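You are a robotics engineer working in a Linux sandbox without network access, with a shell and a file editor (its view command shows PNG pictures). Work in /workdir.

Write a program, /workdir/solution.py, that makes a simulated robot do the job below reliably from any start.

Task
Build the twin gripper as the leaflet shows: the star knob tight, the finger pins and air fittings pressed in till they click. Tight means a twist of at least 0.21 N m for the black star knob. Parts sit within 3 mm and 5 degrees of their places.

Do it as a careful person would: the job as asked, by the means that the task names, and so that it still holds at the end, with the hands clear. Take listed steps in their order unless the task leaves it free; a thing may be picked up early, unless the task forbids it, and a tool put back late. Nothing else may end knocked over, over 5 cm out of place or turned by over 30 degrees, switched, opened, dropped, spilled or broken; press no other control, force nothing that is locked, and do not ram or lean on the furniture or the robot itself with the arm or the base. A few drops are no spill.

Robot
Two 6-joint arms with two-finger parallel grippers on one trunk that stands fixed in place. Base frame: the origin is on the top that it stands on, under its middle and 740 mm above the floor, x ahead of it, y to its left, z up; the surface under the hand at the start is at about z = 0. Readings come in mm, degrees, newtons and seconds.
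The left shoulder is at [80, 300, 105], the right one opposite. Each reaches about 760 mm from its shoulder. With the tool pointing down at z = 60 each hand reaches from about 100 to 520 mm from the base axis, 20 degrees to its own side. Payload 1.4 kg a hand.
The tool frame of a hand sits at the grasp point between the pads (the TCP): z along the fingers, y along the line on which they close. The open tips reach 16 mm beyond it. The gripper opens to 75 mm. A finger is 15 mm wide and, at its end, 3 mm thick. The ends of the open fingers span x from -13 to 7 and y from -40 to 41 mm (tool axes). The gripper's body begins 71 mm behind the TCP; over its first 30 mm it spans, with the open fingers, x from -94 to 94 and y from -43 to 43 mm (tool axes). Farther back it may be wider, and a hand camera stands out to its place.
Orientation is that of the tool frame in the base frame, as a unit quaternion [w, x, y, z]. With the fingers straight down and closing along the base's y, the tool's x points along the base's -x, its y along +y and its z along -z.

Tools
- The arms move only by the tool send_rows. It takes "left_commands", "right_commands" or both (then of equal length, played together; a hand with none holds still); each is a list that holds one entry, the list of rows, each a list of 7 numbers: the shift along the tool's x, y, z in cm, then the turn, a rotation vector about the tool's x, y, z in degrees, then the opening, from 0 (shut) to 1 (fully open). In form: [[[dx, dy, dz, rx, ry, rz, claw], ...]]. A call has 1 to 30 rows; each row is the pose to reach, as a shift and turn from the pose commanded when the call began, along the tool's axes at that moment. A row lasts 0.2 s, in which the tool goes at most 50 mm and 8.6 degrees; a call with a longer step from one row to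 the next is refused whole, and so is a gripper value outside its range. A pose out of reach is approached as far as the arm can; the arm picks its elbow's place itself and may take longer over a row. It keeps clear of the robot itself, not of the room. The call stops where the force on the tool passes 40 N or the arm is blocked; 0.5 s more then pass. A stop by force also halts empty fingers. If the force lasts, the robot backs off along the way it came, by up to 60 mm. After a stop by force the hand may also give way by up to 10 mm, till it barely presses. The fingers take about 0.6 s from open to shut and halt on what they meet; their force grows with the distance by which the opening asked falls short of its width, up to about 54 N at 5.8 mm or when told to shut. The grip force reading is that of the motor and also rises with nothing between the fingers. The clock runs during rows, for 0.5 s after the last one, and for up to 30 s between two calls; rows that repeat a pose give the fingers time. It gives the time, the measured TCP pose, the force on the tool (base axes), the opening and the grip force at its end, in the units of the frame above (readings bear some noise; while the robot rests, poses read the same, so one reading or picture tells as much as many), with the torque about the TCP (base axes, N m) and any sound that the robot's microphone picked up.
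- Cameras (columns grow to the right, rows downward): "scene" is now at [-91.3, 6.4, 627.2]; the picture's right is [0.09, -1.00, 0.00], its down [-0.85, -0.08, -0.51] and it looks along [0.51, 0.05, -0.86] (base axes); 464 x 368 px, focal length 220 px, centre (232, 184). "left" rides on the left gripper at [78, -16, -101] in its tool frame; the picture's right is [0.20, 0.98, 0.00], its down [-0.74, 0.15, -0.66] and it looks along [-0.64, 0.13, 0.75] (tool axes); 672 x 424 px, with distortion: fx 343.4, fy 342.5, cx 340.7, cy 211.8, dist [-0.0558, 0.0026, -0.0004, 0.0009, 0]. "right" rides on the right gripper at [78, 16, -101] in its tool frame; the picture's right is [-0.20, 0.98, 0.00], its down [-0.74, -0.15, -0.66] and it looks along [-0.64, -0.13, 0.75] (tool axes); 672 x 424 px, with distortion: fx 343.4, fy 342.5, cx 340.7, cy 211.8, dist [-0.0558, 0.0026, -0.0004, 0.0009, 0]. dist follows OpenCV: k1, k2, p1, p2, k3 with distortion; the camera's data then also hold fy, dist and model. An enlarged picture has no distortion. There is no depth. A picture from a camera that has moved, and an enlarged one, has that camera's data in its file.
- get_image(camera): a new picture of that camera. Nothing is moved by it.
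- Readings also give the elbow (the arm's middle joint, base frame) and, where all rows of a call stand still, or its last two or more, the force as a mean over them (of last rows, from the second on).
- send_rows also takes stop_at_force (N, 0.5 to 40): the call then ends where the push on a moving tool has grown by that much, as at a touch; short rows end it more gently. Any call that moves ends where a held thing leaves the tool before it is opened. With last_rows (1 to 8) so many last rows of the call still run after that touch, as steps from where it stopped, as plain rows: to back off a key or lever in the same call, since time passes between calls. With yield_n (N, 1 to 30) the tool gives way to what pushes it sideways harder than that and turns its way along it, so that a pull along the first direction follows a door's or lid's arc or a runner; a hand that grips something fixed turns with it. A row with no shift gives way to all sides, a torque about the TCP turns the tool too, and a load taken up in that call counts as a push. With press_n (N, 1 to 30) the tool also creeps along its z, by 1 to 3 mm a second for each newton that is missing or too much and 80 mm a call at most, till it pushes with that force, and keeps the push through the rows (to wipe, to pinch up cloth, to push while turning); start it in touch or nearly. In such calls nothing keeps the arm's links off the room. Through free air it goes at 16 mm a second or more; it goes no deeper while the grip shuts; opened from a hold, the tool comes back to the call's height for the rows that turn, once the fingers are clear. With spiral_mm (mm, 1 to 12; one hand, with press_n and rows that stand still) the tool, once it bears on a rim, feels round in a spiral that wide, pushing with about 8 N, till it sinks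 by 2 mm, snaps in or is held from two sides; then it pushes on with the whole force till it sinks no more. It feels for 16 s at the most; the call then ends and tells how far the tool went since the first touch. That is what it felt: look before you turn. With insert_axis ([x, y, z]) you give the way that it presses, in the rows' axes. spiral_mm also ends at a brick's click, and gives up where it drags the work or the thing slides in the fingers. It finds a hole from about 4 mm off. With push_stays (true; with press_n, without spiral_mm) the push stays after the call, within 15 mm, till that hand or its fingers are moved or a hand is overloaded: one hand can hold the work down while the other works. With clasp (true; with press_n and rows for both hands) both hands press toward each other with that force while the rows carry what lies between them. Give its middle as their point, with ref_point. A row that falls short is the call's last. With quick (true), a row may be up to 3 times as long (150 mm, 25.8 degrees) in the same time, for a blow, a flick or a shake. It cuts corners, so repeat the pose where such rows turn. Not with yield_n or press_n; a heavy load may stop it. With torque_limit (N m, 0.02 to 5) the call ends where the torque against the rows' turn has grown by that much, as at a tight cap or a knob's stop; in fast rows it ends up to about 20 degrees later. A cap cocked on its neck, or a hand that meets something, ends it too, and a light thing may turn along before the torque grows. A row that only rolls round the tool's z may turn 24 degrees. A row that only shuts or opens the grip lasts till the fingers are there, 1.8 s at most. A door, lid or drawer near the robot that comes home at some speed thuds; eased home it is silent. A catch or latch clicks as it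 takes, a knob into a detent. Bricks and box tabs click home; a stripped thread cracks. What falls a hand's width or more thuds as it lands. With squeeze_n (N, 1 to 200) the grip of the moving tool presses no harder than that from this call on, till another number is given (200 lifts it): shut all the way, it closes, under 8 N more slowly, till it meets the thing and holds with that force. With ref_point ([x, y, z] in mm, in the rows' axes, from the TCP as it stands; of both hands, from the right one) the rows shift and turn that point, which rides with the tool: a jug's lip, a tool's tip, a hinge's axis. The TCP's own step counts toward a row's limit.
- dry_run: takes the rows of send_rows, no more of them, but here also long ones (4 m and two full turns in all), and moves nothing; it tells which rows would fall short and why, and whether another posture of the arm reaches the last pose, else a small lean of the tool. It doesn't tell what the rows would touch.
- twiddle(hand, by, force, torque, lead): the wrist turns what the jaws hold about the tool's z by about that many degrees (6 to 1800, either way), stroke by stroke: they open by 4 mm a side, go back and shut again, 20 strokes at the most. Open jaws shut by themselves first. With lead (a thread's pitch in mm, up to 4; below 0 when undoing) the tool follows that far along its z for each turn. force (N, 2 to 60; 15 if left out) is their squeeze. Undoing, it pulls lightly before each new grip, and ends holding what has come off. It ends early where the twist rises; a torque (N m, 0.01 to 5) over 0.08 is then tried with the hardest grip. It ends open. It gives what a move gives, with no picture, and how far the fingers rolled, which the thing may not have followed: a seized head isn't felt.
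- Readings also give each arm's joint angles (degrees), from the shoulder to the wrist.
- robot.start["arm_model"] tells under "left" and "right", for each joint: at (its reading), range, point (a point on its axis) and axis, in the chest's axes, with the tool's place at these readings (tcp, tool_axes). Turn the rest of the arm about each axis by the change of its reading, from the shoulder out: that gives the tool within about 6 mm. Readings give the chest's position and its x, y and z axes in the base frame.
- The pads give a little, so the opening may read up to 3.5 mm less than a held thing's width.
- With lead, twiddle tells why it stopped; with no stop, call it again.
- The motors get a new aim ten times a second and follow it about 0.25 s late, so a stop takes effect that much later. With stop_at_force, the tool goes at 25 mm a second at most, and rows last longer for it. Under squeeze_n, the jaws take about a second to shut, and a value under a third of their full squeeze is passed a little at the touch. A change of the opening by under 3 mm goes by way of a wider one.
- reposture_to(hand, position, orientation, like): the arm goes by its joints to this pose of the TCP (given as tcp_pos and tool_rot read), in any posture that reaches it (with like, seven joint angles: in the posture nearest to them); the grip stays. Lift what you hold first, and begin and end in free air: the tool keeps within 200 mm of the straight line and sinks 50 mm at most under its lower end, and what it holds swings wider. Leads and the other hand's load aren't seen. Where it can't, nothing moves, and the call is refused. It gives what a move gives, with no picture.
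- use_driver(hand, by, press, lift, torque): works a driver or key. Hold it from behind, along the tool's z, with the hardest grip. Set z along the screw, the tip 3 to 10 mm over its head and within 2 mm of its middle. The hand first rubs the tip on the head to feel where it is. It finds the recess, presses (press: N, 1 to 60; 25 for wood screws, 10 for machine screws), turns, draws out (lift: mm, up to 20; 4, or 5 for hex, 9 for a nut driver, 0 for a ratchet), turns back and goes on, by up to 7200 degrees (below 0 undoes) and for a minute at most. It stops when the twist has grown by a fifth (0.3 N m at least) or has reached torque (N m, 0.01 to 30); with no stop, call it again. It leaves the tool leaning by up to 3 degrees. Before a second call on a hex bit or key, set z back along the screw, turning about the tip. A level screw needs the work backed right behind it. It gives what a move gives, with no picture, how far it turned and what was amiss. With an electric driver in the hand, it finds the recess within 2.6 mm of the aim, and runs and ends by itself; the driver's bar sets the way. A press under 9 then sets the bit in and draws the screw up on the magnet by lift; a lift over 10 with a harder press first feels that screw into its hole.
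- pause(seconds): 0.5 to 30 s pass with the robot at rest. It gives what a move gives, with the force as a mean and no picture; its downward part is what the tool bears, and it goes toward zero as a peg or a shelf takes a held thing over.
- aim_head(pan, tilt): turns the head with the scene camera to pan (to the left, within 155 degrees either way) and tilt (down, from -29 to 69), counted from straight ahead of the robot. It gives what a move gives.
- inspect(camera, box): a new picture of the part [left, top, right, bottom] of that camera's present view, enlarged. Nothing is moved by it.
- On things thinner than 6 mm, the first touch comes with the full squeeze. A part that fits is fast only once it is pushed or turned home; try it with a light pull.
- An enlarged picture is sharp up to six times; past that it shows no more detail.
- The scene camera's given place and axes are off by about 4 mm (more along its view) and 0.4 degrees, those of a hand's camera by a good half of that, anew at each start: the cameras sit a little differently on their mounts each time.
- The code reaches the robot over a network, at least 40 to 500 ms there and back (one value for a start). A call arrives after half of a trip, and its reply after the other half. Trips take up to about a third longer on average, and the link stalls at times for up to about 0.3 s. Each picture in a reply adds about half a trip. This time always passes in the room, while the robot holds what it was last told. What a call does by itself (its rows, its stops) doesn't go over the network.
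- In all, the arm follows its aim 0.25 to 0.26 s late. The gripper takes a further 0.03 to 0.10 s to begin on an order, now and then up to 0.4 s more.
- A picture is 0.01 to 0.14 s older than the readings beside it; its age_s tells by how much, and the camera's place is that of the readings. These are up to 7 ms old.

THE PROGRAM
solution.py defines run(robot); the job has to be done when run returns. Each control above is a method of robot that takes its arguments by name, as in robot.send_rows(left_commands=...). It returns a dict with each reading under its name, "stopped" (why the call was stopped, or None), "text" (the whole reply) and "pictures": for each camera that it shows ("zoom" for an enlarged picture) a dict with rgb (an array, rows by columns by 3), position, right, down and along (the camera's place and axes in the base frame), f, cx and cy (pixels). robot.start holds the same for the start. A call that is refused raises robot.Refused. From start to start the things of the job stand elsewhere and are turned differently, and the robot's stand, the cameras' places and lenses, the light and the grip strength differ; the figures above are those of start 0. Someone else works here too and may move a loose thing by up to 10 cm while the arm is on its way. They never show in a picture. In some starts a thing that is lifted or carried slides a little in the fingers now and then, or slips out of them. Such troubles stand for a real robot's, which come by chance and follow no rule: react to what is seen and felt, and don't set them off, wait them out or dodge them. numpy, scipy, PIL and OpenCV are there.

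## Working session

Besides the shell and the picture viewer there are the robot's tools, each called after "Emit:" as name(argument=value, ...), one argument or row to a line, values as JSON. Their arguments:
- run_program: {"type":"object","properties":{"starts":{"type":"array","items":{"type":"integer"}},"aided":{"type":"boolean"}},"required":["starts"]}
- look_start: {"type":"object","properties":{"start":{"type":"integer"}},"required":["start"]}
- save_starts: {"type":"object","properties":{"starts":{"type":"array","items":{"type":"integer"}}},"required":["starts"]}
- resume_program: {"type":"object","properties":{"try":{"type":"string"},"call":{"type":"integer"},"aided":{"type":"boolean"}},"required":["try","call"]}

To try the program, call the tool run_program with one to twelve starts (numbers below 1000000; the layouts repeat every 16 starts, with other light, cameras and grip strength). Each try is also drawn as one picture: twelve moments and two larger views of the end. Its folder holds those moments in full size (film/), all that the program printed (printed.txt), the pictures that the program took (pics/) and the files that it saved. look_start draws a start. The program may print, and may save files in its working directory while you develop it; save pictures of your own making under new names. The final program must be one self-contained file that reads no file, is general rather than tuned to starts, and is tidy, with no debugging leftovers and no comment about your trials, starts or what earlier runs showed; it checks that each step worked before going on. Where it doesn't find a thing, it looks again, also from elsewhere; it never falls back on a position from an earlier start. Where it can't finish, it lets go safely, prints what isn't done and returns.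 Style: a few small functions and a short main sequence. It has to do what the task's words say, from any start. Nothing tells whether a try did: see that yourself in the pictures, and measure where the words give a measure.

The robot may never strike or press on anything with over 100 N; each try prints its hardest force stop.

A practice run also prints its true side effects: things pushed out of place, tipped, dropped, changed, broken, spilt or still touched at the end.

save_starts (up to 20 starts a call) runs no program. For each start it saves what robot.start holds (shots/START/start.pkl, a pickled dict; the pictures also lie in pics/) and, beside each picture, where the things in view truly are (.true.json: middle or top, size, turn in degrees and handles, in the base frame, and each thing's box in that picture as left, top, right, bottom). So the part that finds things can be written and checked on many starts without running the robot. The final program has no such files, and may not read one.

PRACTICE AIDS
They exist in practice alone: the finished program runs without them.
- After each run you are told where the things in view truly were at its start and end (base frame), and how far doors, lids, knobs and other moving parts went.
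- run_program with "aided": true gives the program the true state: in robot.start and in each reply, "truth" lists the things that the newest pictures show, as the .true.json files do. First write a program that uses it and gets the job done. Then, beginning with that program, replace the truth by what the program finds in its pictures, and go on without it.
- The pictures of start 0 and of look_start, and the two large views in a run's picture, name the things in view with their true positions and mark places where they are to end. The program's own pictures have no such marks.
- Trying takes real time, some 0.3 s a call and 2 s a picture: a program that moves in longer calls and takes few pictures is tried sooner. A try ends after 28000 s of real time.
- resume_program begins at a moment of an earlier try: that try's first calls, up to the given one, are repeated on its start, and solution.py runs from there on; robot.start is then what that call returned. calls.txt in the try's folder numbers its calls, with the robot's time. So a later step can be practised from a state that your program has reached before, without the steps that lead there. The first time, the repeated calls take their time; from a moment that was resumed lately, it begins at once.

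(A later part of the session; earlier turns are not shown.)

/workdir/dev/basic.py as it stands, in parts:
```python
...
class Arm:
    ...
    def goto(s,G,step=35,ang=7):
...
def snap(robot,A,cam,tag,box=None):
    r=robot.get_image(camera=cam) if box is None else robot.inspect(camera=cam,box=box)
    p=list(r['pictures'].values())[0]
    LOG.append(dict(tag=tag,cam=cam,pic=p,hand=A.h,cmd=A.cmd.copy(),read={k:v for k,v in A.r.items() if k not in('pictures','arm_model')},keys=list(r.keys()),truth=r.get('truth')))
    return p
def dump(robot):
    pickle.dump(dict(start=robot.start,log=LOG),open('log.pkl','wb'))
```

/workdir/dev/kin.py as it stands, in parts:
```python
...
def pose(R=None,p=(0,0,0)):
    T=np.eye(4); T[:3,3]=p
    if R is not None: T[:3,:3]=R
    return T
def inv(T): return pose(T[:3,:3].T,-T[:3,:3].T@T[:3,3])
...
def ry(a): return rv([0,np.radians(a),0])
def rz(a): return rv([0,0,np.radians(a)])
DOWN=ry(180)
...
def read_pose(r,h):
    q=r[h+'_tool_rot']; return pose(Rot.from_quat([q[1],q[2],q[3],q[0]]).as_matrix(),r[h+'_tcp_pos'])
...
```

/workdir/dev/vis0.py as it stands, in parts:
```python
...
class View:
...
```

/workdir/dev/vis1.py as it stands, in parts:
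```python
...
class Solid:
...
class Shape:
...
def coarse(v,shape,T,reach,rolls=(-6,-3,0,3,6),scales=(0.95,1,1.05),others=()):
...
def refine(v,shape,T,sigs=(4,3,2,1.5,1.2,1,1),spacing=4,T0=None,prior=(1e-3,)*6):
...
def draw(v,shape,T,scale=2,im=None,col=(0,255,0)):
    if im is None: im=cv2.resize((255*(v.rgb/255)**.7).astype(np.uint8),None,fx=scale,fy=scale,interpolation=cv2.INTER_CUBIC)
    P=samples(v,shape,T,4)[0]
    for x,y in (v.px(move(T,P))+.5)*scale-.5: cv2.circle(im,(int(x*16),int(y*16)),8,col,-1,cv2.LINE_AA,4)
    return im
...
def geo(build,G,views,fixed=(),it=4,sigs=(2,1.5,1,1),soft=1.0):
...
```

```bash
cd /workdir
python3 dev/fitparts.py bar knob
cat > dev/fitfing.py <<'E'
import sys; sys.path.insert(0,'dev')
from vis1 import *
import pickle
from PIL import Image
ns=lambda g:type('g',(),g)
def fingers(g,w):
    g=ns(g); S=[]
    for s in(-1,1):
        sec=lambda xa,xb,i,t,z,xo:[(xa,s*(w/2+i),z),(xb,s*(w/2+i),z),(xo,s*(w/2+t),z),(max(xa,-10),s*(w/2+t),z)]
        tip=sec(g.xa,g.xb,0,g.t0,16,g.xb); knee=sec(g.xf1,g.xn1,g.i1,g.t1,g.zk,g.xn1); base=sec(g.xf2,g.xn2,g.i2,g.t2,-40,g.xn2)
        S+=[Solid(tip+knee),Solid(knee+base)]
    return Shape(S)
G=dict(xa=-4,xb=5.5,t0=2.2,xf1=-20,xn1=7,t1=6,zk=-2,xf2=-48,xn2=11,t2=16,i1=.2,i2=1)
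views=[]
def add(pic,r,h):
    v=View(pic); T0=inv(v.T)@read_pose(r,h); w=round(r[h+'_grip_width'])
    sc,T=coarse(v,fingers(G,w),T0,v.f*.06,(0,),(.97,1,1.03))
    T=T0@pose(None,(inv(T0)@T)[:3,3]); pr=(6e4,6e4,6e4,.05,.05,.05)
    T,m=refine(v,fingers(G,w),T,T0=T0,prior=pr); views.append(dict(v=v,T=T,T0=T0,prior=pr,arg=(w,)))
L=pickle.load(open('runs/006_start0/log.pkl','rb'))['log']
for l in L[:8]:
    if l['tag'][-1]!='0': add(l['pic'],l['read'],l['hand'])
for i in range(32):
    s=pickle.load(open(f'shots/{i}/start.pkl','rb'))
    for h in('left','right'): add(s['pictures'][h],s,h)
geo(fingers,G,views,(),5,(5,4,3),3); geo(fingers,G,views,(),10)
E=np.array([(inv(e['T0'])@e['T'])[:3,3] for e in views]); print(E[:8].round(2).tolist(),E[6::2].mean(0),E[7::2].mean(0),E[6:].std(0))
a=np.array(Image.open('pics/a.png'))[:600,:1200]
Image.fromarray(np.vstack([a,np.hstack([draw(e['v'],fingers(G,*e['arg']),e['T'])[150:750,x:x+600] for e,x in((views[1],300),(views[5],400))])])).save('pics/a.png')
E
time python3 dev/fitfing.py
```

```text
{'x': 39.0, 'y': 11.93, 'z0': 0.67, 'top': 11.0, 'cut': 2.06, 'hr': 3.71} [0.66 0.64 0.69 0.63 0.66 0.64]
{'x': 39.0, 'y': 11.93, 'z0': 0.68, 'top': 11.0, 'cut': 2.17, 'hr': 3.71} [0.58 0.58 0.64 0.57 0.54 0.55]
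[[391.1, -53.3, -2.3, 0.5, -1.0], [390.0, -50.8, -3.0, 0.4, -0.5], [391.2, -49.9, -3.6, -1.0, 0.2], [388.5, -50.9, -2.6, -0.4, 1.0], [388.5, -51.5, -3.0, -0.2, 0.8], [390.4, -52.1, -3.5, -0.5, -0.0]]
{'hub': 7.74, 'z0': 8.77, 'r': 13.96, 'top': 18.77, 'lr': 4.88, 'lc': 10.9, 'br': 6.17, 'hr': 3.26, 'bz': 20.0} [0.38 0.32 0.35 0.34]
{'hub': 7.71, 'z0': 8.78, 'r': 13.82, 'top': 18.75, 'lr': 4.71, 'lc': 11.09, 'br': 6.18, 'hr': 3.27, 'bz': 20.0} [0.28 0.26 0.28 0.26]
[[410.6, 55.0, -0.3, -0.4, 0.1], [409.4, 54.8, 0.4, 0.1, -0.1], [409.9, 54.4, 0.5, 0.3, -0.0], [408.1, 53.9, 0.8, -0.0, -0.1]]
{'xa': -2.2, 'xb': 7.99, 't0': 3.5, 'xf1': -15.0, 'xn1': 8.73, 't1': 4.5, 'zk': -0.26, 'xf2': -48.02, 'xn2': 11.0, 't2': 16.28, 'i1': -0.32, 'i2': 1.56} [0.34 0.32 0.3  0.33 0.34 0.3  0.28 0.3  0.32 0.27 0.29 0.21 0.32 0.28]
{'xa': -5.13, 'xb': 5.12, 't0': 3.94, 'xf1': -16.76, 'xn1': 5.61, 't1': 2.8, 'zk': 2.37, 'xf2': -52.71, 'xn2': 7.11, 't2': 17.51, 'i1': -0.21, 'i2': 1.83} [0.28 0.28 0.21 0.29 0.29 0.25 0.25 0.27 0.28 0.26 0.25 0.17 0.27 0.24]
[[2.46, -0.2, -1.21], [2.81, -0.0, -1.51], [3.9, -0.28, -3.81], [-4.43, -1.08, 1.11], [-3.99, -0.79, 0.94], [-1.47, -0.45, -2.6], [2.24, -0.29, -1.42], [-4.28, -0.9, 0.91]] [ 0.84393904  0.36231512 -1.58108884] [ 0.34516304  0.31841636 -1.66944022] [1.98610258 1.7094803  1.74739113]
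real	0m24.025s
user	0m23.411s
sys	0m0.898s
```

View /workdir/pics/a.png

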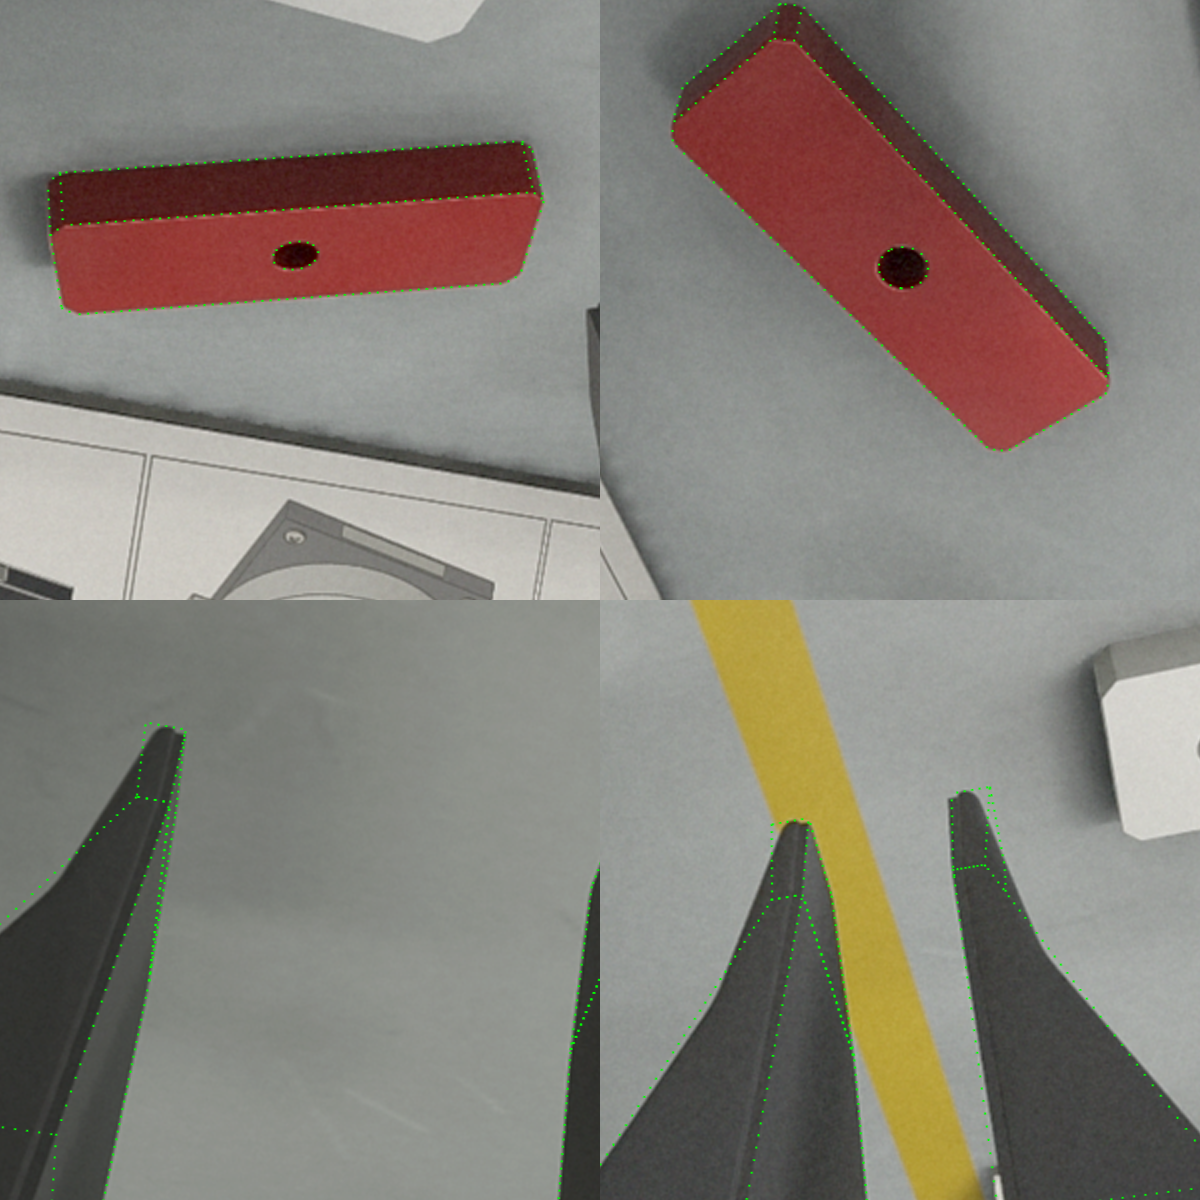

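```bash
cd /workdir; sed -i 's/^G=dict.*/G=dict(xa=-4.5,xb=5.2,t0=2.0,xf1=-32,xn1=8,t1=7,zk=-16,xf2=-49,xn2=9.5,t2=17.5,i1=.3,i2=1.2)/; s/geo(fingers,G,views,(),5,(5,4,3),3); geo(fingers,G,views,(),10)/geo(fingers,G,views,("zk",),4,(3,2),2); geo(fingers,G,views,(),12)/; s/^a=np.array.*//; s/np.vstack(\[a,/np.vstack([/' dev/fitfing.py; python3 dev/fitfing.py
```

```text
{'xa': -3.78, 'xb': 7.62, 't0': 2.84, 'xf1': -28.0, 'xn1': 10.34, 't1': 6.91, 'zk': -16.0, 'xf2': -48.32, 'xn2': 10.46, 't2': 17.1, 'i1': 0.15, 'i2': 1.54} [0.25 0.27 0.24 0.27 0.28 0.25 0.25 0.27 0.29 0.25 0.26 0.19 0.28 0.25]
{'xa': -6.71, 'xb': 4.98, 't0': 2.93, 'xf1': -30.04, 'xn1': 5.62, 't1': 7.4, 'zk': -11.59, 'xf2': -53.83, 'xn2': 6.38, 't2': 18.46, 'i1': 0.67, 'i2': 2.15} [0.28 0.27 0.25 0.27 0.28 0.27 0.25 0.26 0.29 0.25 0.27 0.19 0.29 0.25]
[[2.67, -0.11, -1.15], [2.6, 0.11, -1.38], [2.83, -0.0, -1.66], [-4.21, -1.12, 1.19], [-4.31, -0.9, 0.99], [-3.6, -1.01, 0.78], [2.38, -0.21, -1.29], [-4.16, -1.01, 0.92]] [ 0.99157867  0.44554622 -1.4524601 ] [ 0.5330547   0.22226798 -1.61101588] [2.00364933 1.72020383 1.75132918]
```

View /workdir/pics/a.png

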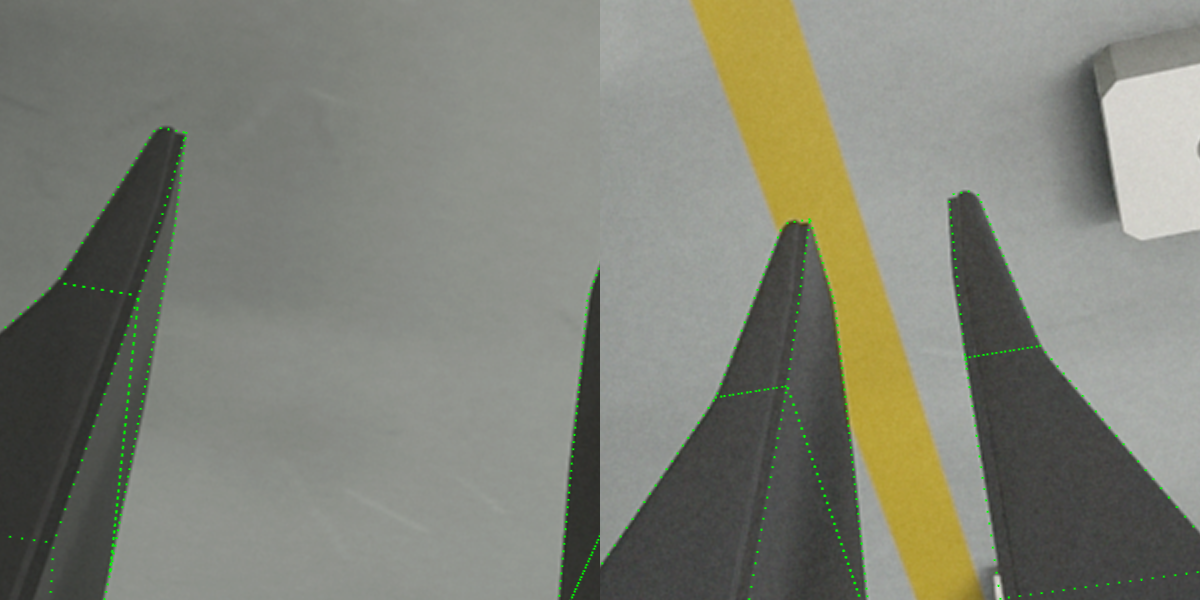

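```bash
cd /workdir
cat > dev/exp3.py <<'E'
def run(robot):
    robot.aim_head(pan=0,tilt=60)
    for h,s in(('left',1),('right',-1)):
        A=Arm(robot,h)
        A.goto(pose(ry(-20)@DOWN,[310,s*300,200]))
        A.goto(pose(rz(s*95)@ry(-20)@DOWN,[40,s*550,200]))
    p=snap(robot,A,'scene','all')
    for i,(x,y) in enumerate([(x,y) for x in(130,370) for y in(-290,60,410)]):
        q=np.array([p['right'],p['down'],p['along']])@([x,y,15]-p['position']); u,v=q[:2]/q[2]*p['f']+[p['cx'],p['cy']]
        k=p['f']/q[2]*1.0
        snap(robot,A,'scene',f't{i}',[u-232*k,v-184*k,u+232*k,v+184*k])
    dump(robot)
E
cat dev/kin.py dev/basic.py dev/exp3.py > solution.py; python3 - <<'E'
import json
for i in range(16):
    t=json.load(open(f'shots/{i}/pics/000_scene.true.json'))['things']
    print(i,[(x['name'].replace(' ','')[:9],*[int(v) for v in x['centre'][:2]],int(x['foot_top_z'][1])) for x in t if x['name'].split()[-1] not in('pin','knob','fitting','bar') and 'gripper' not in x['name'] and (abs(x['centre'][1])<480 or x['name']=='leaflet')])
E
```

```text
0 [('greenlens', 320, -425, 37), ('yellowlam', 235, -340, 38), ('leaflet', 550, -56, 265), ('leaflet', 549, -630, 265)]
1 [('greenlens', 270, -325, 37), ('redlampun', 275, -410, 38), ('leaflet', 503, 111, 265), ('yellowlam', 185, -240, 38), ('whitetopc', 175, -325, 17), ('leaflet', 499, -530, 265)]
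2 [('greenlens', 320, -425, 37), ('yellowlam', 235, -340, 38), ('leaflet', 561, -41, 265), ('leaflet', 549, -630, 265)]
3 [('yellowlam', 235, -390, 38), ('greenlens', 320, -475, 37), ('leaflet', 576, 91, 265), ('leaflet', 549, -680, 265), ('leaflet', 449, 740, 265)]
4 [('leaflet', 573, -102, 265), ('leaflet', 449, 690, 265)]
5 [('greenlens', 320, -425, 37), ('yellowlam', 235, -340, 38), ('leaflet', 568, 140, 265), ('leaflet', 549, -630, 265)]
6 [('greenlens', 320, -425, 37), ('yellowlam', 235, -340, 38), ('leaflet', 570, 33, 265), ('leaflet', 549, -630, 265)]
7 [('scraptray', 235, 430, 28), ('leaflet', 526, -94, 265), ('leaflet', 449, 590, 265)]
8 [('leaflet', 494, 72, 265), ('whitetopc', 175, -475, 17), ('leaflet', 499, -680, 265), ('leaflet', 399, 740, 265)]
9 [('yellowlam', 235, -390, 38), ('greenlens', 320, -475, 37), ('leaflet', 585, 33, 265), ('leaflet', 549, -680, 265), ('leaflet', 449, 740, 265)]
10 [('greenlens', 320, -375, 37), ('yellowlam', 235, -290, 38), ('redlampun', 325, -460, 38), ('whitetopc', 225, -375, 17), ('leaflet', 592, 61, 265), ('leaflet', 549, -580, 265)]
11 [('greenlens', 320, -325, 37), ('leaflet', 561, 236, 265), ('redlampun', 325, -410, 38), ('yellowlam', 235, -240, 38), ('whitetopc', 225, -325, 17), ('leaflet', 549, -530, 265)]
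12 [('greenlens', 320, -375, 37), ('yellowlam', 235, -290, 38), ('redlampun', 325, -460, 38), ('whitetopc', 225, -375, 17), ('leaflet', 570, 137, 265), ('leaflet', 549, -580, 265)]
13 [('leaflet', 586, 35, 265), ('leaflet', 449, 690, 265)]
14 [('scraptray', 235, 430, 28), ('leaflet', 588, -102, 265), ('leaflet', 449, 590, 265)]
15 [('yellowlam', 235, -390, 38), ('greenlens', 320, -475, 37), ('leaflet', 566, -81, 265), ('leaflet', 549, -680, 265), ('leaflet', 449, 740, 265)]
```

Emit:
run_program(
  starts=[1,2,3,4,5,6,7,8,9,10,11,12],
)

```text
start 1: the program ran to its end; ended at 14 s after 12 calls; force stops 0; side effects: none; picture: runs/008_start1/film.png
truly, at the start (base frame, mm): blue gripper unit middle [262.0, 345.0, 25.0], turned 170.0 degrees; blue gripper unit middle [324.0, 212.0, 25.0], turned 152.0 degrees; red clamp bar middle [332.0, 530.0, 6.0], turned -74.0 degrees; black star knob middle [233.0, 288.0, 10.0], turned -167.0 degrees; green lens middle [270.0, -325.0, 19.0], turned -90.0 degrees; red lamp unit middle [275.0, -410.0, 19.0], turned -90.0 degrees; leaflet middle [503.0, 111.0, 133.0], turned -91.0 degrees; yellow lamp unit middle [185.0, -240.0, 19.0], turned -90.0 degrees; white top cap middle [175.0, -325.0, 9.0], turned -90.0 degrees; leaflet middle [499.0, -530.0, 133.0], turned -90.0 degrees
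truly, at the end (base frame, mm): blue gripper unit middle [262.0, 345.0, 25.0], turned 170.0 degrees; blue gripper unit middle [324.0, 212.0, 25.0], turned 152.0 degrees; red clamp bar middle [332.0, 530.0, 6.0], turned -74.0 degrees; black star knob middle [233.0, 288.0, 10.0], turned -167.0 degrees; black terminal base middle [180.0, -410.0, 15.0], turned -90.0 degrees; scrap tray middle [185.0, 730.0, 14.0], turned -90.0 degrees; white top cap middle [175.0, -325.0, 9.0], turned -90.0 degrees; red lamp unit middle [275.0, -410.0, 19.0], turned -90.0 degrees; green lens middle [270.0, -325.0, 19.0], turned -90.0 degrees; yellow lamp unit middle [185.0, -240.0, 19.0], turned -90.0 degrees

start 2: the program ran to its end; ended at 13 s after 12 calls; force stops 0; side effects: none; picture: runs/008_start2/film.png
truly, at the start (base frame, mm): blue gripper unit middle [396.0, 69.0, 25.0], turned -156.0 degrees; red clamp bar middle [256.0, 237.0, 6.0], turned -72.0 degrees; orange finger pin middle [256.0, -241.0, 19.0], turned -71.0 degrees; orange finger pin middle [283.0, -316.0, 19.0], turned 18.0 degrees; black star knob middle [210.0, 158.0, 10.0], turned 177.0 degrees; brass air fitting middle [380.0, -140.0, 15.0], turned 175.0 degrees; green lens middle [320.0, -425.0, 19.0], turned -90.0 degrees; yellow lamp unit middle [235.0, -340.0, 19.0], turned -90.0 degrees; red lamp unit middle [325.0, -510.0, 19.0], turned -90.0 degrees; black terminal base middle [230.0, -510.0, 15.0], turned -90.0 degrees; leaflet middle [561.0, -41.0, 133.0], turned -97.0 degrees; leaflet middle [549.0, -630.0, 133.0], turned -90.0 degrees; scrap tray middle [235.0, 630.0, 14.0], turned -90.0 degrees
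truly, at the end (base frame, mm): blue gripper unit middle [396.0, 69.0, 25.0], turned -156.0 degrees; blue gripper unit middle [162.0, 351.0, 25.0], turned 10.0 degrees; red clamp bar middle [256.0, 237.0, 6.0], turned -72.0 degrees; black star knob middle [210.0, 158.0, 10.0], turned 177.0 degrees; white top cap middle [225.0, -425.0, 9.0], turned -90.0 degrees; red lamp unit middle [325.0, -510.0, 19.0], turned -90.0 degrees; yellow lamp unit middle [235.0, -340.0, 19.0], turned -90.0 degrees; green lens middle [320.0, -425.0, 19.0], turned -90.0 degrees

start 3: the program ran to its end; ended at 15 s after 12 calls; force stops 0; side effects: none; picture: runs/008_start3/film.png
truly, at the start (base frame, mm): blue gripper unit middle [261.0, 222.0, 25.0], turned -159.0 degrees; blue gripper unit middle [422.0, -29.0, 25.0], turned -6.0 degrees; red clamp bar middle [404.0, 201.0, 6.0], turned -151.0 degrees; black star knob middle [162.0, 48.0, 10.0], turned -63.0 degrees; yellow lamp unit middle [235.0, -390.0, 19.0], turned -90.0 degrees; green lens middle [320.0, -475.0, 19.0], turned -90.0 degrees; leaflet middle [576.0, 91.0, 133.0], turned -87.0 degrees; black terminal base middle [230.0, -560.0, 15.0], turned -90.0 degrees; scrap tray middle [235.0, 580.0, 14.0], turned -90.0 degrees; leaflet middle [549.0, -680.0, 133.0], turned -90.0 degrees; leaflet middle [449.0, 740.0, 133.0], turned -90.0 degrees
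truly, at the end (base frame, mm): blue gripper unit middle [261.0, 222.0, 25.0], turned -159.0 degrees; blue gripper unit middle [422.0, -29.0, 25.0], turned -6.0 degrees; red clamp bar middle [404.0, 201.0, 6.0], turned -151.0 degrees; black star knob middle [162.0, 48.0, 10.0], turned -63.0 degrees; white top cap middle [225.0, -475.0, 9.0], turned -90.0 degrees; yellow lamp unit middle [235.0, -390.0, 19.0], turned -90.0 degrees; green lens middle [320.0, -475.0, 19.0], turned -90.0 degrees

start 4: the program ran to its end; ended at 15 s after 12 calls; force stops 0; side effects: none; picture: runs/008_start4/film.png
truly, at the start (base frame, mm): blue gripper unit middle [302.0, 74.0, 25.0], turned -105.0 degrees; blue gripper unit middle [274.0, 149.0, 25.0], turned 132.0 degrees; red clamp bar middle [403.0, -105.0, 6.0], turned -26.0 degrees; black star knob middle [98.0, 33.0, 10.0], turned 26.0 degrees; leaflet middle [573.0, -102.0, 133.0], turned -85.0 degrees; green lens middle [320.0, -525.0, 19.0], turned -90.0 degrees; scrap tray middle [235.0, 530.0, 14.0], turned -90.0 degrees; white top cap middle [225.0, -525.0, 9.0], turned -90.0 degrees; red lamp unit middle [325.0, -610.0, 19.0], turned -90.0 degrees; black terminal base middle [230.0, -610.0, 15.0], turned -90.0 degrees; leaflet middle [449.0, 690.0, 133.0], turned -90.0 degrees
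truly, at the end (base frame, mm): blue gripper unit middle [302.0, 74.0, 25.0], turned -105.0 degrees; blue gripper unit middle [274.0, 149.0, 25.0], turned 132.0 degrees; red clamp bar middle [403.0, -105.0, 6.0], turned -26.0 degrees; black star knob middle [98.0, 33.0, 10.0], turned 26.0 degrees; scrap tray middle [235.0, 530.0, 14.0], turned -90.0 degrees; yellow lamp unit middle [235.0, -440.0, 19.0], turned -90.0 degrees; green lens middle [320.0, -525.0, 19.0], turned -90.0 degrees; leaflet middle [449.0, 690.0, 133.0], turned -90.0 degrees

start 5: the program ran to its end; ended at 16 s after 12 calls; force stops 0; side effects: none; picture: runs/008_start5/film.png
truly, at the start (base frame, mm): blue gripper unit middle [246.0, 184.0, 25.0], turned 168.0 degrees; blue gripper unit middle [226.0, 355.0, 25.0], turned -122.0 degrees; red clamp bar middle [364.0, 195.0, 6.0], turned 67.0 degrees; orange finger pin middle [448.0, -158.0, 19.0], turned -40.0 degrees; orange finger pin middle [379.0, -108.0, 19.0], turned 80.0 degrees; black star knob middle [61.0, 142.0, 10.0], turned -153.0 degrees; brass air fitting middle [433.0, 99.0, 15.0], turned -39.0 degrees; green lens middle [320.0, -425.0, 19.0], turned -90.0 degrees; yellow lamp unit middle [235.0, -340.0, 19.0], turned -90.0 degrees; leaflet middle [568.0, 140.0, 133.0], turned -90.0 degrees; red lamp unit middle [325.0, -510.0, 19.0], turned -90.0 degrees; black terminal base middle [230.0, -510.0, 15.0], turned -90.0 degrees; leaflet middle [549.0, -630.0, 133.0], turned -90.0 degrees; scrap tray middle [235.0, 630.0, 14.0], turned -90.0 degrees
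truly, at the end (base frame, mm): blue gripper unit middle [246.0, 184.0, 25.0], turned 168.0 degrees; blue gripper unit middle [226.0, 355.0, 25.0], turned -122.0 degrees; red clamp bar middle [364.0, 195.0, 6.0], turned 67.0 degrees; black star knob middle [61.0, 142.0, 10.0], turned -153.0 degrees; brass air fitting middle [433.0, 99.0, 15.0], turned -39.0 degrees; white top cap middle [225.0, -425.0, 9.0], turned -90.0 degrees; yellow lamp unit middle [235.0, -340.0, 19.0], turned -90.0 degrees; red lamp unit middle [325.0, -510.0, 19.0], turned -90.0 degrees; green lens middle [320.0, -425.0, 19.0], turned -90.0 degrees

start 6: the program ran to its end; ended at 12 s after 12 calls; force stops 0; side effects: none; picture: runs/008_start6/film.png
truly, at the start (base frame, mm): blue gripper unit middle [392.0, 9.0, 25.0], turned -147.0 degrees; blue gripper unit middle [156.0, -7.0, 25.0], turned -166.0 degrees; red clamp bar middle [313.0, 217.0, 6.0], turned -170.0 degrees; orange finger pin middle [401.0, 90.0, 19.0], turned 75.0 degrees; black star knob middle [417.0, 239.0, 10.0], turned -177.0 degrees; green lens middle [320.0, -425.0, 19.0], turned -90.0 degrees; yellow lamp unit middle [235.0, -340.0, 19.0], turned -90.0 degrees; red lamp unit middle [325.0, -510.0, 19.0], turned -90.0 degrees; black terminal base middle [230.0, -510.0, 15.0], turned -90.0 degrees; leaflet middle [570.0, 33.0, 133.0], turned -94.0 degrees; leaflet middle [549.0, -630.0, 133.0], turned -90.0 degrees; scrap tray middle [235.0, 630.0, 14.0], turned -90.0 degrees
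truly, at the end (base frame, mm): blue gripper unit middle [392.0, 9.0, 25.0], turned -147.0 degrees; blue gripper unit middle [156.0, -7.0, 25.0], turned -166.0 degrees; red clamp bar middle [313.0, 217.0, 6.0], turned -170.0 degrees; orange finger pin middle [401.0, 90.0, 19.0], turned 75.0 degrees; black star knob middle [417.0, 239.0, 10.0], turned -177.0 degrees; white top cap middle [225.0, -425.0, 9.0], turned -90.0 degrees; yellow lamp unit middle [235.0, -340.0, 19.0], turned -90.0 degrees; red lamp unit middle [325.0, -510.0, 19.0], turned -90.0 degrees; green lens middle [320.0, -425.0, 19.0], turned -90.0 degrees

start 7: the program ran to its end; ended at 17 s after 12 calls; force stops 0; side effects: none; picture: runs/008_start7/film.png
truly, at the start (base frame, mm): blue gripper unit middle [378.0, 201.0, 25.0], turned -158.0 degrees; blue gripper unit middle [157.0, -109.0, 25.0], turned 93.0 degrees; red clamp bar middle [103.0, 113.0, 6.0], turned 1.0 degrees; orange finger pin middle [397.0, -155.0, 19.0], turned 170.0 degrees; orange finger pin middle [382.0, -117.0, 19.0], turned 115.0 degrees; black star knob middle [44.0, -81.0, 10.0], turned -18.0 degrees; scrap tray middle [235.0, 430.0, 14.0], turned -90.0 degrees; leaflet middle [526.0, -94.0, 133.0], turned -89.0 degrees; leaflet middle [449.0, 590.0, 133.0], turned -90.0 degrees; yellow lamp unit middle [235.0, -540.0, 19.0], turned -90.0 degrees; green lens middle [320.0, -625.0, 19.0], turned -90.0 degrees; white top cap middle [225.0, -625.0, 9.0], turned -90.0 degrees; red lamp unit middle [325.0, -710.0, 19.0], turned -90.0 degrees
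truly, at the end (base frame, mm): blue gripper unit middle [378.0, 201.0, 25.0], turned -158.0 degrees; blue gripper unit middle [157.0, -109.0, 25.0], turned 93.0 degrees; red clamp bar middle [103.0, 113.0, 6.0], turned 1.0 degrees; black star knob middle [44.0, -81.0, 10.0], turned -18.0 degrees; white top cap middle [225.0, -625.0, 9.0], turned -90.0 degrees; scrap tray middle [235.0, 430.0, 14.0], turned -90.0 degrees; new starwheel middle [100.0, 790.0, 15.0], turned -70.0 degrees; black terminal base middle [230.0, -710.0, 15.0], turned -90.0 degrees; red lamp unit middle [325.0, -710.0, 19.0], turned -90.0 degrees; leaflet middle [449.0, 590.0, 133.0], turned -90.0 degrees

start 8: the program ran to its end; ended at 14 s after 12 calls; force stops 0; side effects: none; picture: runs/008_start8/film.png
truly, at the start (base frame, mm): blue gripper unit middle [190.0, 160.0, 25.0], turned 26.0 degrees; blue gripper unit middle [300.0, 256.0, 25.0], turned -165.0 degrees; red clamp bar middle [196.0, -94.0, 6.0], turned -42.0 degrees; orange finger pin middle [222.0, -184.0, 19.0], turned -170.0 degrees; orange finger pin middle [357.0, -162.0, 19.0], turned 119.0 degrees; black star knob middle [117.0, 9.0, 10.0], turned 156.0 degrees; leaflet middle [494.0, 72.0, 133.0], turned -91.0 degrees; white top cap middle [175.0, -475.0, 9.0], turned -90.0 degrees; red lamp unit middle [275.0, -560.0, 19.0], turned -90.0 degrees; black terminal base middle [180.0, -560.0, 15.0], turned -90.0 degrees; scrap tray middle [185.0, 580.0, 14.0], turned -90.0 degrees; leaflet middle [499.0, -680.0, 133.0], turned -90.0 degrees; leaflet middle [399.0, 740.0, 133.0], turned -90.0 degrees
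truly, at the end (base frame, mm): blue gripper unit middle [190.0, 160.0, 25.0], turned 26.0 degrees; blue gripper unit middle [300.0, 256.0, 25.0], turned -165.0 degrees; red clamp bar middle [196.0, -94.0, 6.0], turned -42.0 degrees; black star knob middle [117.0, 9.0, 10.0], turned 156.0 degrees; scrap tray middle [185.0, 580.0, 14.0], turned -90.0 degrees; yellow lamp unit middle [185.0, -390.0, 19.0], turned -90.0 degrees; green lens middle [270.0, -475.0, 19.0], turned -90.0 degrees; leaflet middle [399.0, 740.0, 133.0], turned -90.0 degrees

start 9: the program ran to its end; ended at 14 s after 12 calls; force stops 0; side effects: none; picture: runs/008_start9/film.png
truly, at the start (base frame, mm): blue gripper unit middle [421.0, 74.0, 25.0], turned -100.0 degrees; blue gripper unit middle [456.0, 323.0, 25.0], turned -72.0 degrees; red clamp bar middle [264.0, 187.0, 6.0], turned -154.0 degrees; yellow lamp unit middle [235.0, -390.0, 19.0], turned -90.0 degrees; green lens middle [320.0, -475.0, 19.0], turned -90.0 degrees; leaflet middle [585.0, 33.0, 133.0], turned -93.0 degrees; black terminal base middle [230.0, -560.0, 15.0], turned -90.0 degrees; scrap tray middle [235.0, 580.0, 14.0], turned -90.0 degrees; leaflet middle [549.0, -680.0, 133.0], turned -90.0 degrees; leaflet middle [449.0, 740.0, 133.0], turned -90.0 degrees
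truly, at the end (base frame, mm): blue gripper unit middle [421.0, 74.0, 25.0], turned -100.0 degrees; blue gripper unit middle [456.0, 323.0, 25.0], turned -72.0 degrees; red clamp bar middle [264.0, 187.0, 6.0], turned -154.0 degrees; black star knob middle [265.0, 388.0, 10.0], turned -90.0 degrees; white top cap middle [225.0, -475.0, 9.0], turned -90.0 degrees; yellow lamp unit middle [235.0, -390.0, 19.0], turned -90.0 degrees; green lens middle [320.0, -475.0, 19.0], turned -90.0 degrees

start 10: the program ran to its end; ended at 14 s after 12 calls; force stops 0; side effects: none; picture: runs/008_start10/film.png
truly, at the start (base frame, mm): blue gripper unit middle [97.0, 91.0, 25.0], turned 64.0 degrees; blue gripper unit middle [321.0, 469.0, 25.0], turned 123.0 degrees; red clamp bar middle [359.0, 307.0, 6.0], turned 64.0 degrees; orange finger pin middle [464.0, -165.0, 19.0], turned 11.0 degrees; orange finger pin middle [380.0, 201.0, 19.0], turned 19.0 degrees; black star knob middle [456.0, 180.0, 10.0], turned 170.0 degrees; brass air fitting middle [375.0, 165.0, 15.0], turned -63.0 degrees; green lens middle [320.0, -375.0, 19.0], turned -90.0 degrees; yellow lamp unit middle [235.0, -290.0, 19.0], turned -90.0 degrees; red lamp unit middle [325.0, -460.0, 19.0], turned -90.0 degrees; white top cap middle [225.0, -375.0, 9.0], turned -90.0 degrees; leaflet middle [592.0, 61.0, 133.0], turned -90.0 degrees; leaflet middle [549.0, -580.0, 133.0], turned -90.0 degrees; scrap tray middle [235.0, 680.0, 14.0], turned -90.0 degrees
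truly, at the end (base frame, mm): blue gripper unit middle [97.0, 91.0, 25.0], turned 64.0 degrees; blue gripper unit middle [321.0, 469.0, 25.0], turned 123.0 degrees; red clamp bar middle [359.0, 307.0, 6.0], turned 64.0 degrees; orange finger pin middle [380.0, 201.0, 19.0], turned 19.0 degrees; black star knob middle [456.0, 180.0, 10.0], turned 170.0 degrees; brass air fitting middle [244.0, 276.0, 15.0], turned 13.0 degrees; brass air fitting middle [375.0, 165.0, 15.0], turned -63.0 degrees; black terminal base middle [230.0, -460.0, 15.0], turned -90.0 degrees; white top cap middle [225.0, -375.0, 9.0], turned -90.0 degrees; red lamp unit middle [325.0, -460.0, 19.0], turned -90.0 degrees; yellow lamp unit middle [235.0, -290.0, 19.0], turned -90.0 degrees; green lens middle [320.0, -375.0, 19.0], turned -90.0 degrees

start 11: the program ran to its end; ended at 14 s after 12 calls; force stops 0; side effects: none; picture: runs/008_start11/film.png
truly, at the start (base frame, mm): blue gripper unit middle [126.0, 132.0, 25.0], turned 26.0 degrees; blue gripper unit middle [336.0, 317.0, 25.0], turned -97.0 degrees; red clamp bar middle [175.0, 248.0, 6.0], turned -65.0 degrees; orange finger pin middle [391.0, -165.0, 19.0], turned 173.0 degrees; black star knob middle [268.0, 361.0, 10.0], turned -116.0 degrees; green lens middle [320.0, -325.0, 19.0], turned -90.0 degrees; leaflet middle [561.0, 236.0, 133.0], turned -85.0 degrees; red lamp unit middle [325.0, -410.0, 19.0], turned -90.0 degrees; yellow lamp unit middle [235.0, -240.0, 19.0], turned -90.0 degrees; white top cap middle [225.0, -325.0, 9.0], turned -90.0 degrees; leaflet middle [549.0, -530.0, 133.0], turned -90.0 degrees
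truly, at the end (base frame, mm): blue gripper unit middle [126.0, 132.0, 25.0], turned 26.0 degrees; blue gripper unit middle [336.0, 317.0, 25.0], turned -97.0 degrees; red clamp bar middle [175.0, 248.0, 6.0], turned -65.0 degrees; black star knob middle [268.0, 361.0, 10.0], turned -116.0 degrees; brass air fitting middle [308.0, 258.0, 15.0], turned -11.0 degrees; black terminal base middle [230.0, -410.0, 15.0], turned -90.0 degrees; white top cap middle [225.0, -325.0, 9.0], turned -90.0 degrees; red lamp unit middle [325.0, -410.0, 19.0], turned -90.0 degrees; green lens middle [320.0, -325.0, 19.0], turned -90.0 degrees; yellow lamp unit middle [235.0, -240.0, 19.0], turned -90.0 degrees

start 12: the program ran to its end; ended at 12 s after 12 calls; force stops 0; side effects: none; picture: runs/008_start12/film.png
truly, at the start (base frame, mm): blue gripper unit middle [371.0, 209.0, 25.0], turned 83.0 degrees; blue gripper unit middle [250.0, 363.0, 25.0], turned 69.0 degrees; red clamp bar middle [124.0, 171.0, 6.0], turned 106.0 degrees; orange finger pin middle [412.0, -197.0, 19.0], turned -123.0 degrees; orange finger pin middle [421.0, -73.0, 19.0], turned 2.0 degrees; brass air fitting middle [372.0, -139.0, 15.0], turned -156.0 degrees; green lens middle [320.0, -375.0, 19.0], turned -90.0 degrees; yellow lamp unit middle [235.0, -290.0, 19.0], turned -90.0 degrees; red lamp unit middle [325.0, -460.0, 19.0], turned -90.0 degrees; white top cap middle [225.0, -375.0, 9.0], turned -90.0 degrees; leaflet middle [570.0, 137.0, 133.0], turned -87.0 degrees; leaflet middle [549.0, -580.0, 133.0], turned -90.0 degrees; scrap tray middle [235.0, 680.0, 14.0], turned -90.0 degrees
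truly, at the end (base frame, mm): blue gripper unit middle [371.0, 209.0, 25.0], turned 83.0 degrees; blue gripper unit middle [250.0, 363.0, 25.0], turned 69.0 degrees; red clamp bar middle [124.0, 171.0, 6.0], turned 106.0 degrees; brass air fitting middle [273.0, 229.0, 15.0], turned 95.0 degrees; black terminal base middle [230.0, -460.0, 15.0], turned -90.0 degrees; white top cap middle [225.0, -375.0, 9.0], turned -90.0 degrees; red lamp unit middle [325.0, -460.0, 19.0], turned -90.0 degrees; yellow lamp unit middle [235.0, -290.0, 19.0], turned -90.0 degrees; green lens middle [320.0, -375.0, 19.0], turned -90.0 degrees
```

Emit:
run_program(
  starts=[13,14,15,0],
)

```text
start 13: the program ran to its end; ended at 13 s after 12 calls; force stops 0; side effects: none; picture: runs/009_start13/film.png
truly, at the start (base frame, mm): blue gripper unit middle [309.0, 142.0, 25.0], turned -172.0 degrees; blue gripper unit middle [228.0, 102.0, 25.0], turned 99.0 degrees; red clamp bar middle [200.0, -116.0, 6.0], turned 149.0 degrees; orange finger pin middle [447.0, -92.0, 19.0], turned 126.0 degrees; black star knob middle [59.0, 107.0, 10.0], turned 119.0 degrees; green lens middle [320.0, -525.0, 19.0], turned -90.0 degrees; scrap tray middle [235.0, 530.0, 14.0], turned -90.0 degrees; white top cap middle [225.0, -525.0, 9.0], turned -90.0 degrees; leaflet middle [586.0, 35.0, 133.0], turned -87.0 degrees; red lamp unit middle [325.0, -610.0, 19.0], turned -90.0 degrees; black terminal base middle [230.0, -610.0, 15.0], turned -90.0 degrees; leaflet middle [449.0, 690.0, 133.0], turned -90.0 degrees
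truly, at the end (base frame, mm): blue gripper unit middle [309.0, 142.0, 25.0], turned -172.0 degrees; blue gripper unit middle [228.0, 102.0, 25.0], turned 99.0 degrees; red clamp bar middle [200.0, -116.0, 6.0], turned 149.0 degrees; black star knob middle [59.0, 107.0, 10.0], turned 119.0 degrees; brass air fitting middle [242.0, -269.0, 15.0], turned 36.0 degrees; black terminal base middle [230.0, -610.0, 15.0], turned -90.0 degrees; scrap tray middle [235.0, 530.0, 14.0], turned -90.0 degrees; yellow lamp unit middle [235.0, -440.0, 19.0], turned -90.0 degrees; green lens middle [320.0, -525.0, 19.0], turned -90.0 degrees; leaflet middle [449.0, 690.0, 133.0], turned -90.0 degrees

start 14: the program ran to its end; ended at 14 s after 12 calls; force stops 0; side effects: none; picture: runs/009_start14/film.png
truly, at the start (base frame, mm): blue gripper unit middle [310.0, 96.0, 25.0], turned -71.0 degrees; blue gripper unit middle [109.0, 146.0, 25.0], turned -129.0 degrees; red clamp bar middle [374.0, 191.0, 6.0], turned 116.0 degrees; orange finger pin middle [441.0, -337.0, 19.0], turned -92.0 degrees; orange finger pin middle [212.0, -132.0, 19.0], turned 54.0 degrees; black star knob middle [122.0, -34.0, 10.0], turned 22.0 degrees; brass air fitting middle [401.0, -254.0, 15.0], turned -156.0 degrees; scrap tray middle [235.0, 430.0, 14.0], turned -90.0 degrees; leaflet middle [588.0, -102.0, 133.0], turned -92.0 degrees; leaflet middle [449.0, 590.0, 133.0], turned -90.0 degrees; yellow lamp unit middle [235.0, -540.0, 19.0], turned -90.0 degrees; green lens middle [320.0, -625.0, 19.0], turned -90.0 degrees; white top cap middle [225.0, -625.0, 9.0], turned -90.0 degrees; red lamp unit middle [325.0, -710.0, 19.0], turned -90.0 degrees
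truly, at the end (base frame, mm): blue gripper unit middle [310.0, 96.0, 25.0], turned -71.0 degrees; blue gripper unit middle [109.0, 146.0, 25.0], turned -129.0 degrees; red clamp bar middle [374.0, 191.0, 6.0], turned 116.0 degrees; orange finger pin middle [157.0, -330.0, 19.0], turned -96.0 degrees; orange finger pin middle [441.0, -337.0, 19.0], turned -92.0 degrees; black star knob middle [122.0, -34.0, 10.0], turned 22.0 degrees; white top cap middle [225.0, -625.0, 9.0], turned -90.0 degrees; scrap tray middle [235.0, 430.0, 14.0], turned -90.0 degrees; black terminal base middle [230.0, -710.0, 15.0], turned -90.0 degrees; red lamp unit middle [325.0, -710.0, 19.0], turned -90.0 degrees; leaflet middle [449.0, 590.0, 133.0], turned -90.0 degrees

start 15: the program ran to its end; ended at 12 s after 12 calls; force stops 0; side effects: none; picture: runs/009_start15/film.png
truly, at the start (base frame, mm): blue gripper unit middle [262.0, 156.0, 25.0], turned -89.0 degrees; blue gripper unit middle [129.0, 51.0, 25.0], turned 115.0 degrees; red clamp bar middle [405.0, 187.0, 6.0], turned -71.0 degrees; orange finger pin middle [298.0, -290.0, 19.0], turned -60.0 degrees; orange finger pin middle [441.0, -78.0, 19.0], turned -169.0 degrees; orange finger pin middle [307.0, -346.0, 19.0], turned 37.0 degrees; orange finger pin middle [386.0, -180.0, 19.0], turned 127.0 degrees; black star knob middle [161.0, 205.0, 10.0], turned -42.0 degrees; brass air fitting middle [145.0, -178.0, 15.0], turned 104.0 degrees; yellow lamp unit middle [235.0, -390.0, 19.0], turned -90.0 degrees; green lens middle [320.0, -475.0, 19.0], turned -90.0 degrees; leaflet middle [566.0, -81.0, 133.0], turned -90.0 degrees; black terminal base middle [230.0, -560.0, 15.0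], turned -90.0 degrees; scrap tray middle [235.0, 580.0, 14.0], turned -90.0 degrees; leaflet middle [549.0, -680.0, 133.0], turned -90.0 degrees; leaflet middle [449.0, 740.0, 133.0], turned -90.0 degrees
truly, at the end (base frame, mm): blue gripper unit middle [262.0, 156.0, 25.0], turned -89.0 degrees; blue gripper unit middle [129.0, 51.0, 25.0], turned 115.0 degrees; red clamp bar middle [405.0, 187.0, 6.0], turned -71.0 degrees; orange finger pin middle [298.0, -290.0, 19.0], turned -60.0 degrees; orange finger pin middle [307.0, -346.0, 19.0], turned 37.0 degrees; orange finger pin middle [386.0, -180.0, 19.0], turned 127.0 degrees; black star knob middle [161.0, 205.0, 10.0], turned -42.0 degrees; brass air fitting middle [145.0, -178.0, 15.0], turned 104.0 degrees; white top cap middle [225.0, -475.0, 9.0], turned -90.0 degrees; yellow lamp unit middle [235.0, -390.0, 19.0], turned -90.0 degrees; green lens middle [320.0, -475.0, 19.0], turned -90.0 degrees

start 0: the program ran to its end; ended at 17 s after 12 calls; force stops 0; side effects: none; picture: runs/009_start0/film.png
truly, at the start (base frame, mm): blue gripper unit middle [265.0, 334.0, 25.0], turned 36.0 degrees; blue gripper unit middle [186.0, 198.0, 25.0], turned 143.0 degrees; red clamp bar middle [389.0, -52.0, 6.0], turned -66.0 degrees; orange finger pin middle [185.0, 84.0, 19.0], turned 2.0 degrees; orange finger pin middle [155.0, -224.0, 19.0], turned -74.0 degrees; black star knob middle [409.0, 53.0, 10.0], turned -87.0 degrees; green lens middle [320.0, -425.0, 19.0], turned -90.0 degrees; yellow lamp unit middle [235.0, -340.0, 19.0], turned -90.0 degrees; red lamp unit middle [325.0, -510.0, 19.0], turned -90.0 degrees; leaflet middle [550.0, -56.0, 133.0], turned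 -93.0 degrees; black terminal base middle [230.0, -510.0, 15.0], turned -90.0 degrees; leaflet middle [549.0, -630.0, 133.0], turned -90.0 degrees; scrap tray middle [235.0, 630.0, 14.0], turned -90.0 degrees
truly, at the end (base frame, mm): blue gripper unit middle [265.0, 334.0, 25.0], turned 36.0 degrees; blue gripper unit middle [186.0, 198.0, 25.0], turned 143.0 degrees; red clamp bar middle [389.0, -52.0, 6.0], turned -66.0 degrees; orange finger pin middle [244.0, 148.0, 19.0], turned -99.0 degrees; orange finger pin middle [155.0, -224.0, 19.0], turned -74.0 degrees; black star knob middle [409.0, 53.0, 10.0], turned -87.0 degrees; white top cap middle [225.0, -425.0, 9.0], turned -90.0 degrees; yellow lamp unit middle [235.0, -340.0, 19.0], turned -90.0 degrees; red lamp unit middle [325.0, -510.0, 19.0], turned -90.0 degrees; green lens middle [320.0, -425.0, 19.0], turned -90.0 degrees
```

```bash
cd /workdir; ls runs | tr '\n' ' '
```

```text
002_start0 003_start0 004_start0 004_start16 005_start0 006_start0 008_start1 008_start10 008_start11 008_start12 008_start2 008_start3 008_start4 008_start5 008_start6 008_start7 008_start8 008_start9 009_start0 009_start13 009_start14 009_start15 
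```

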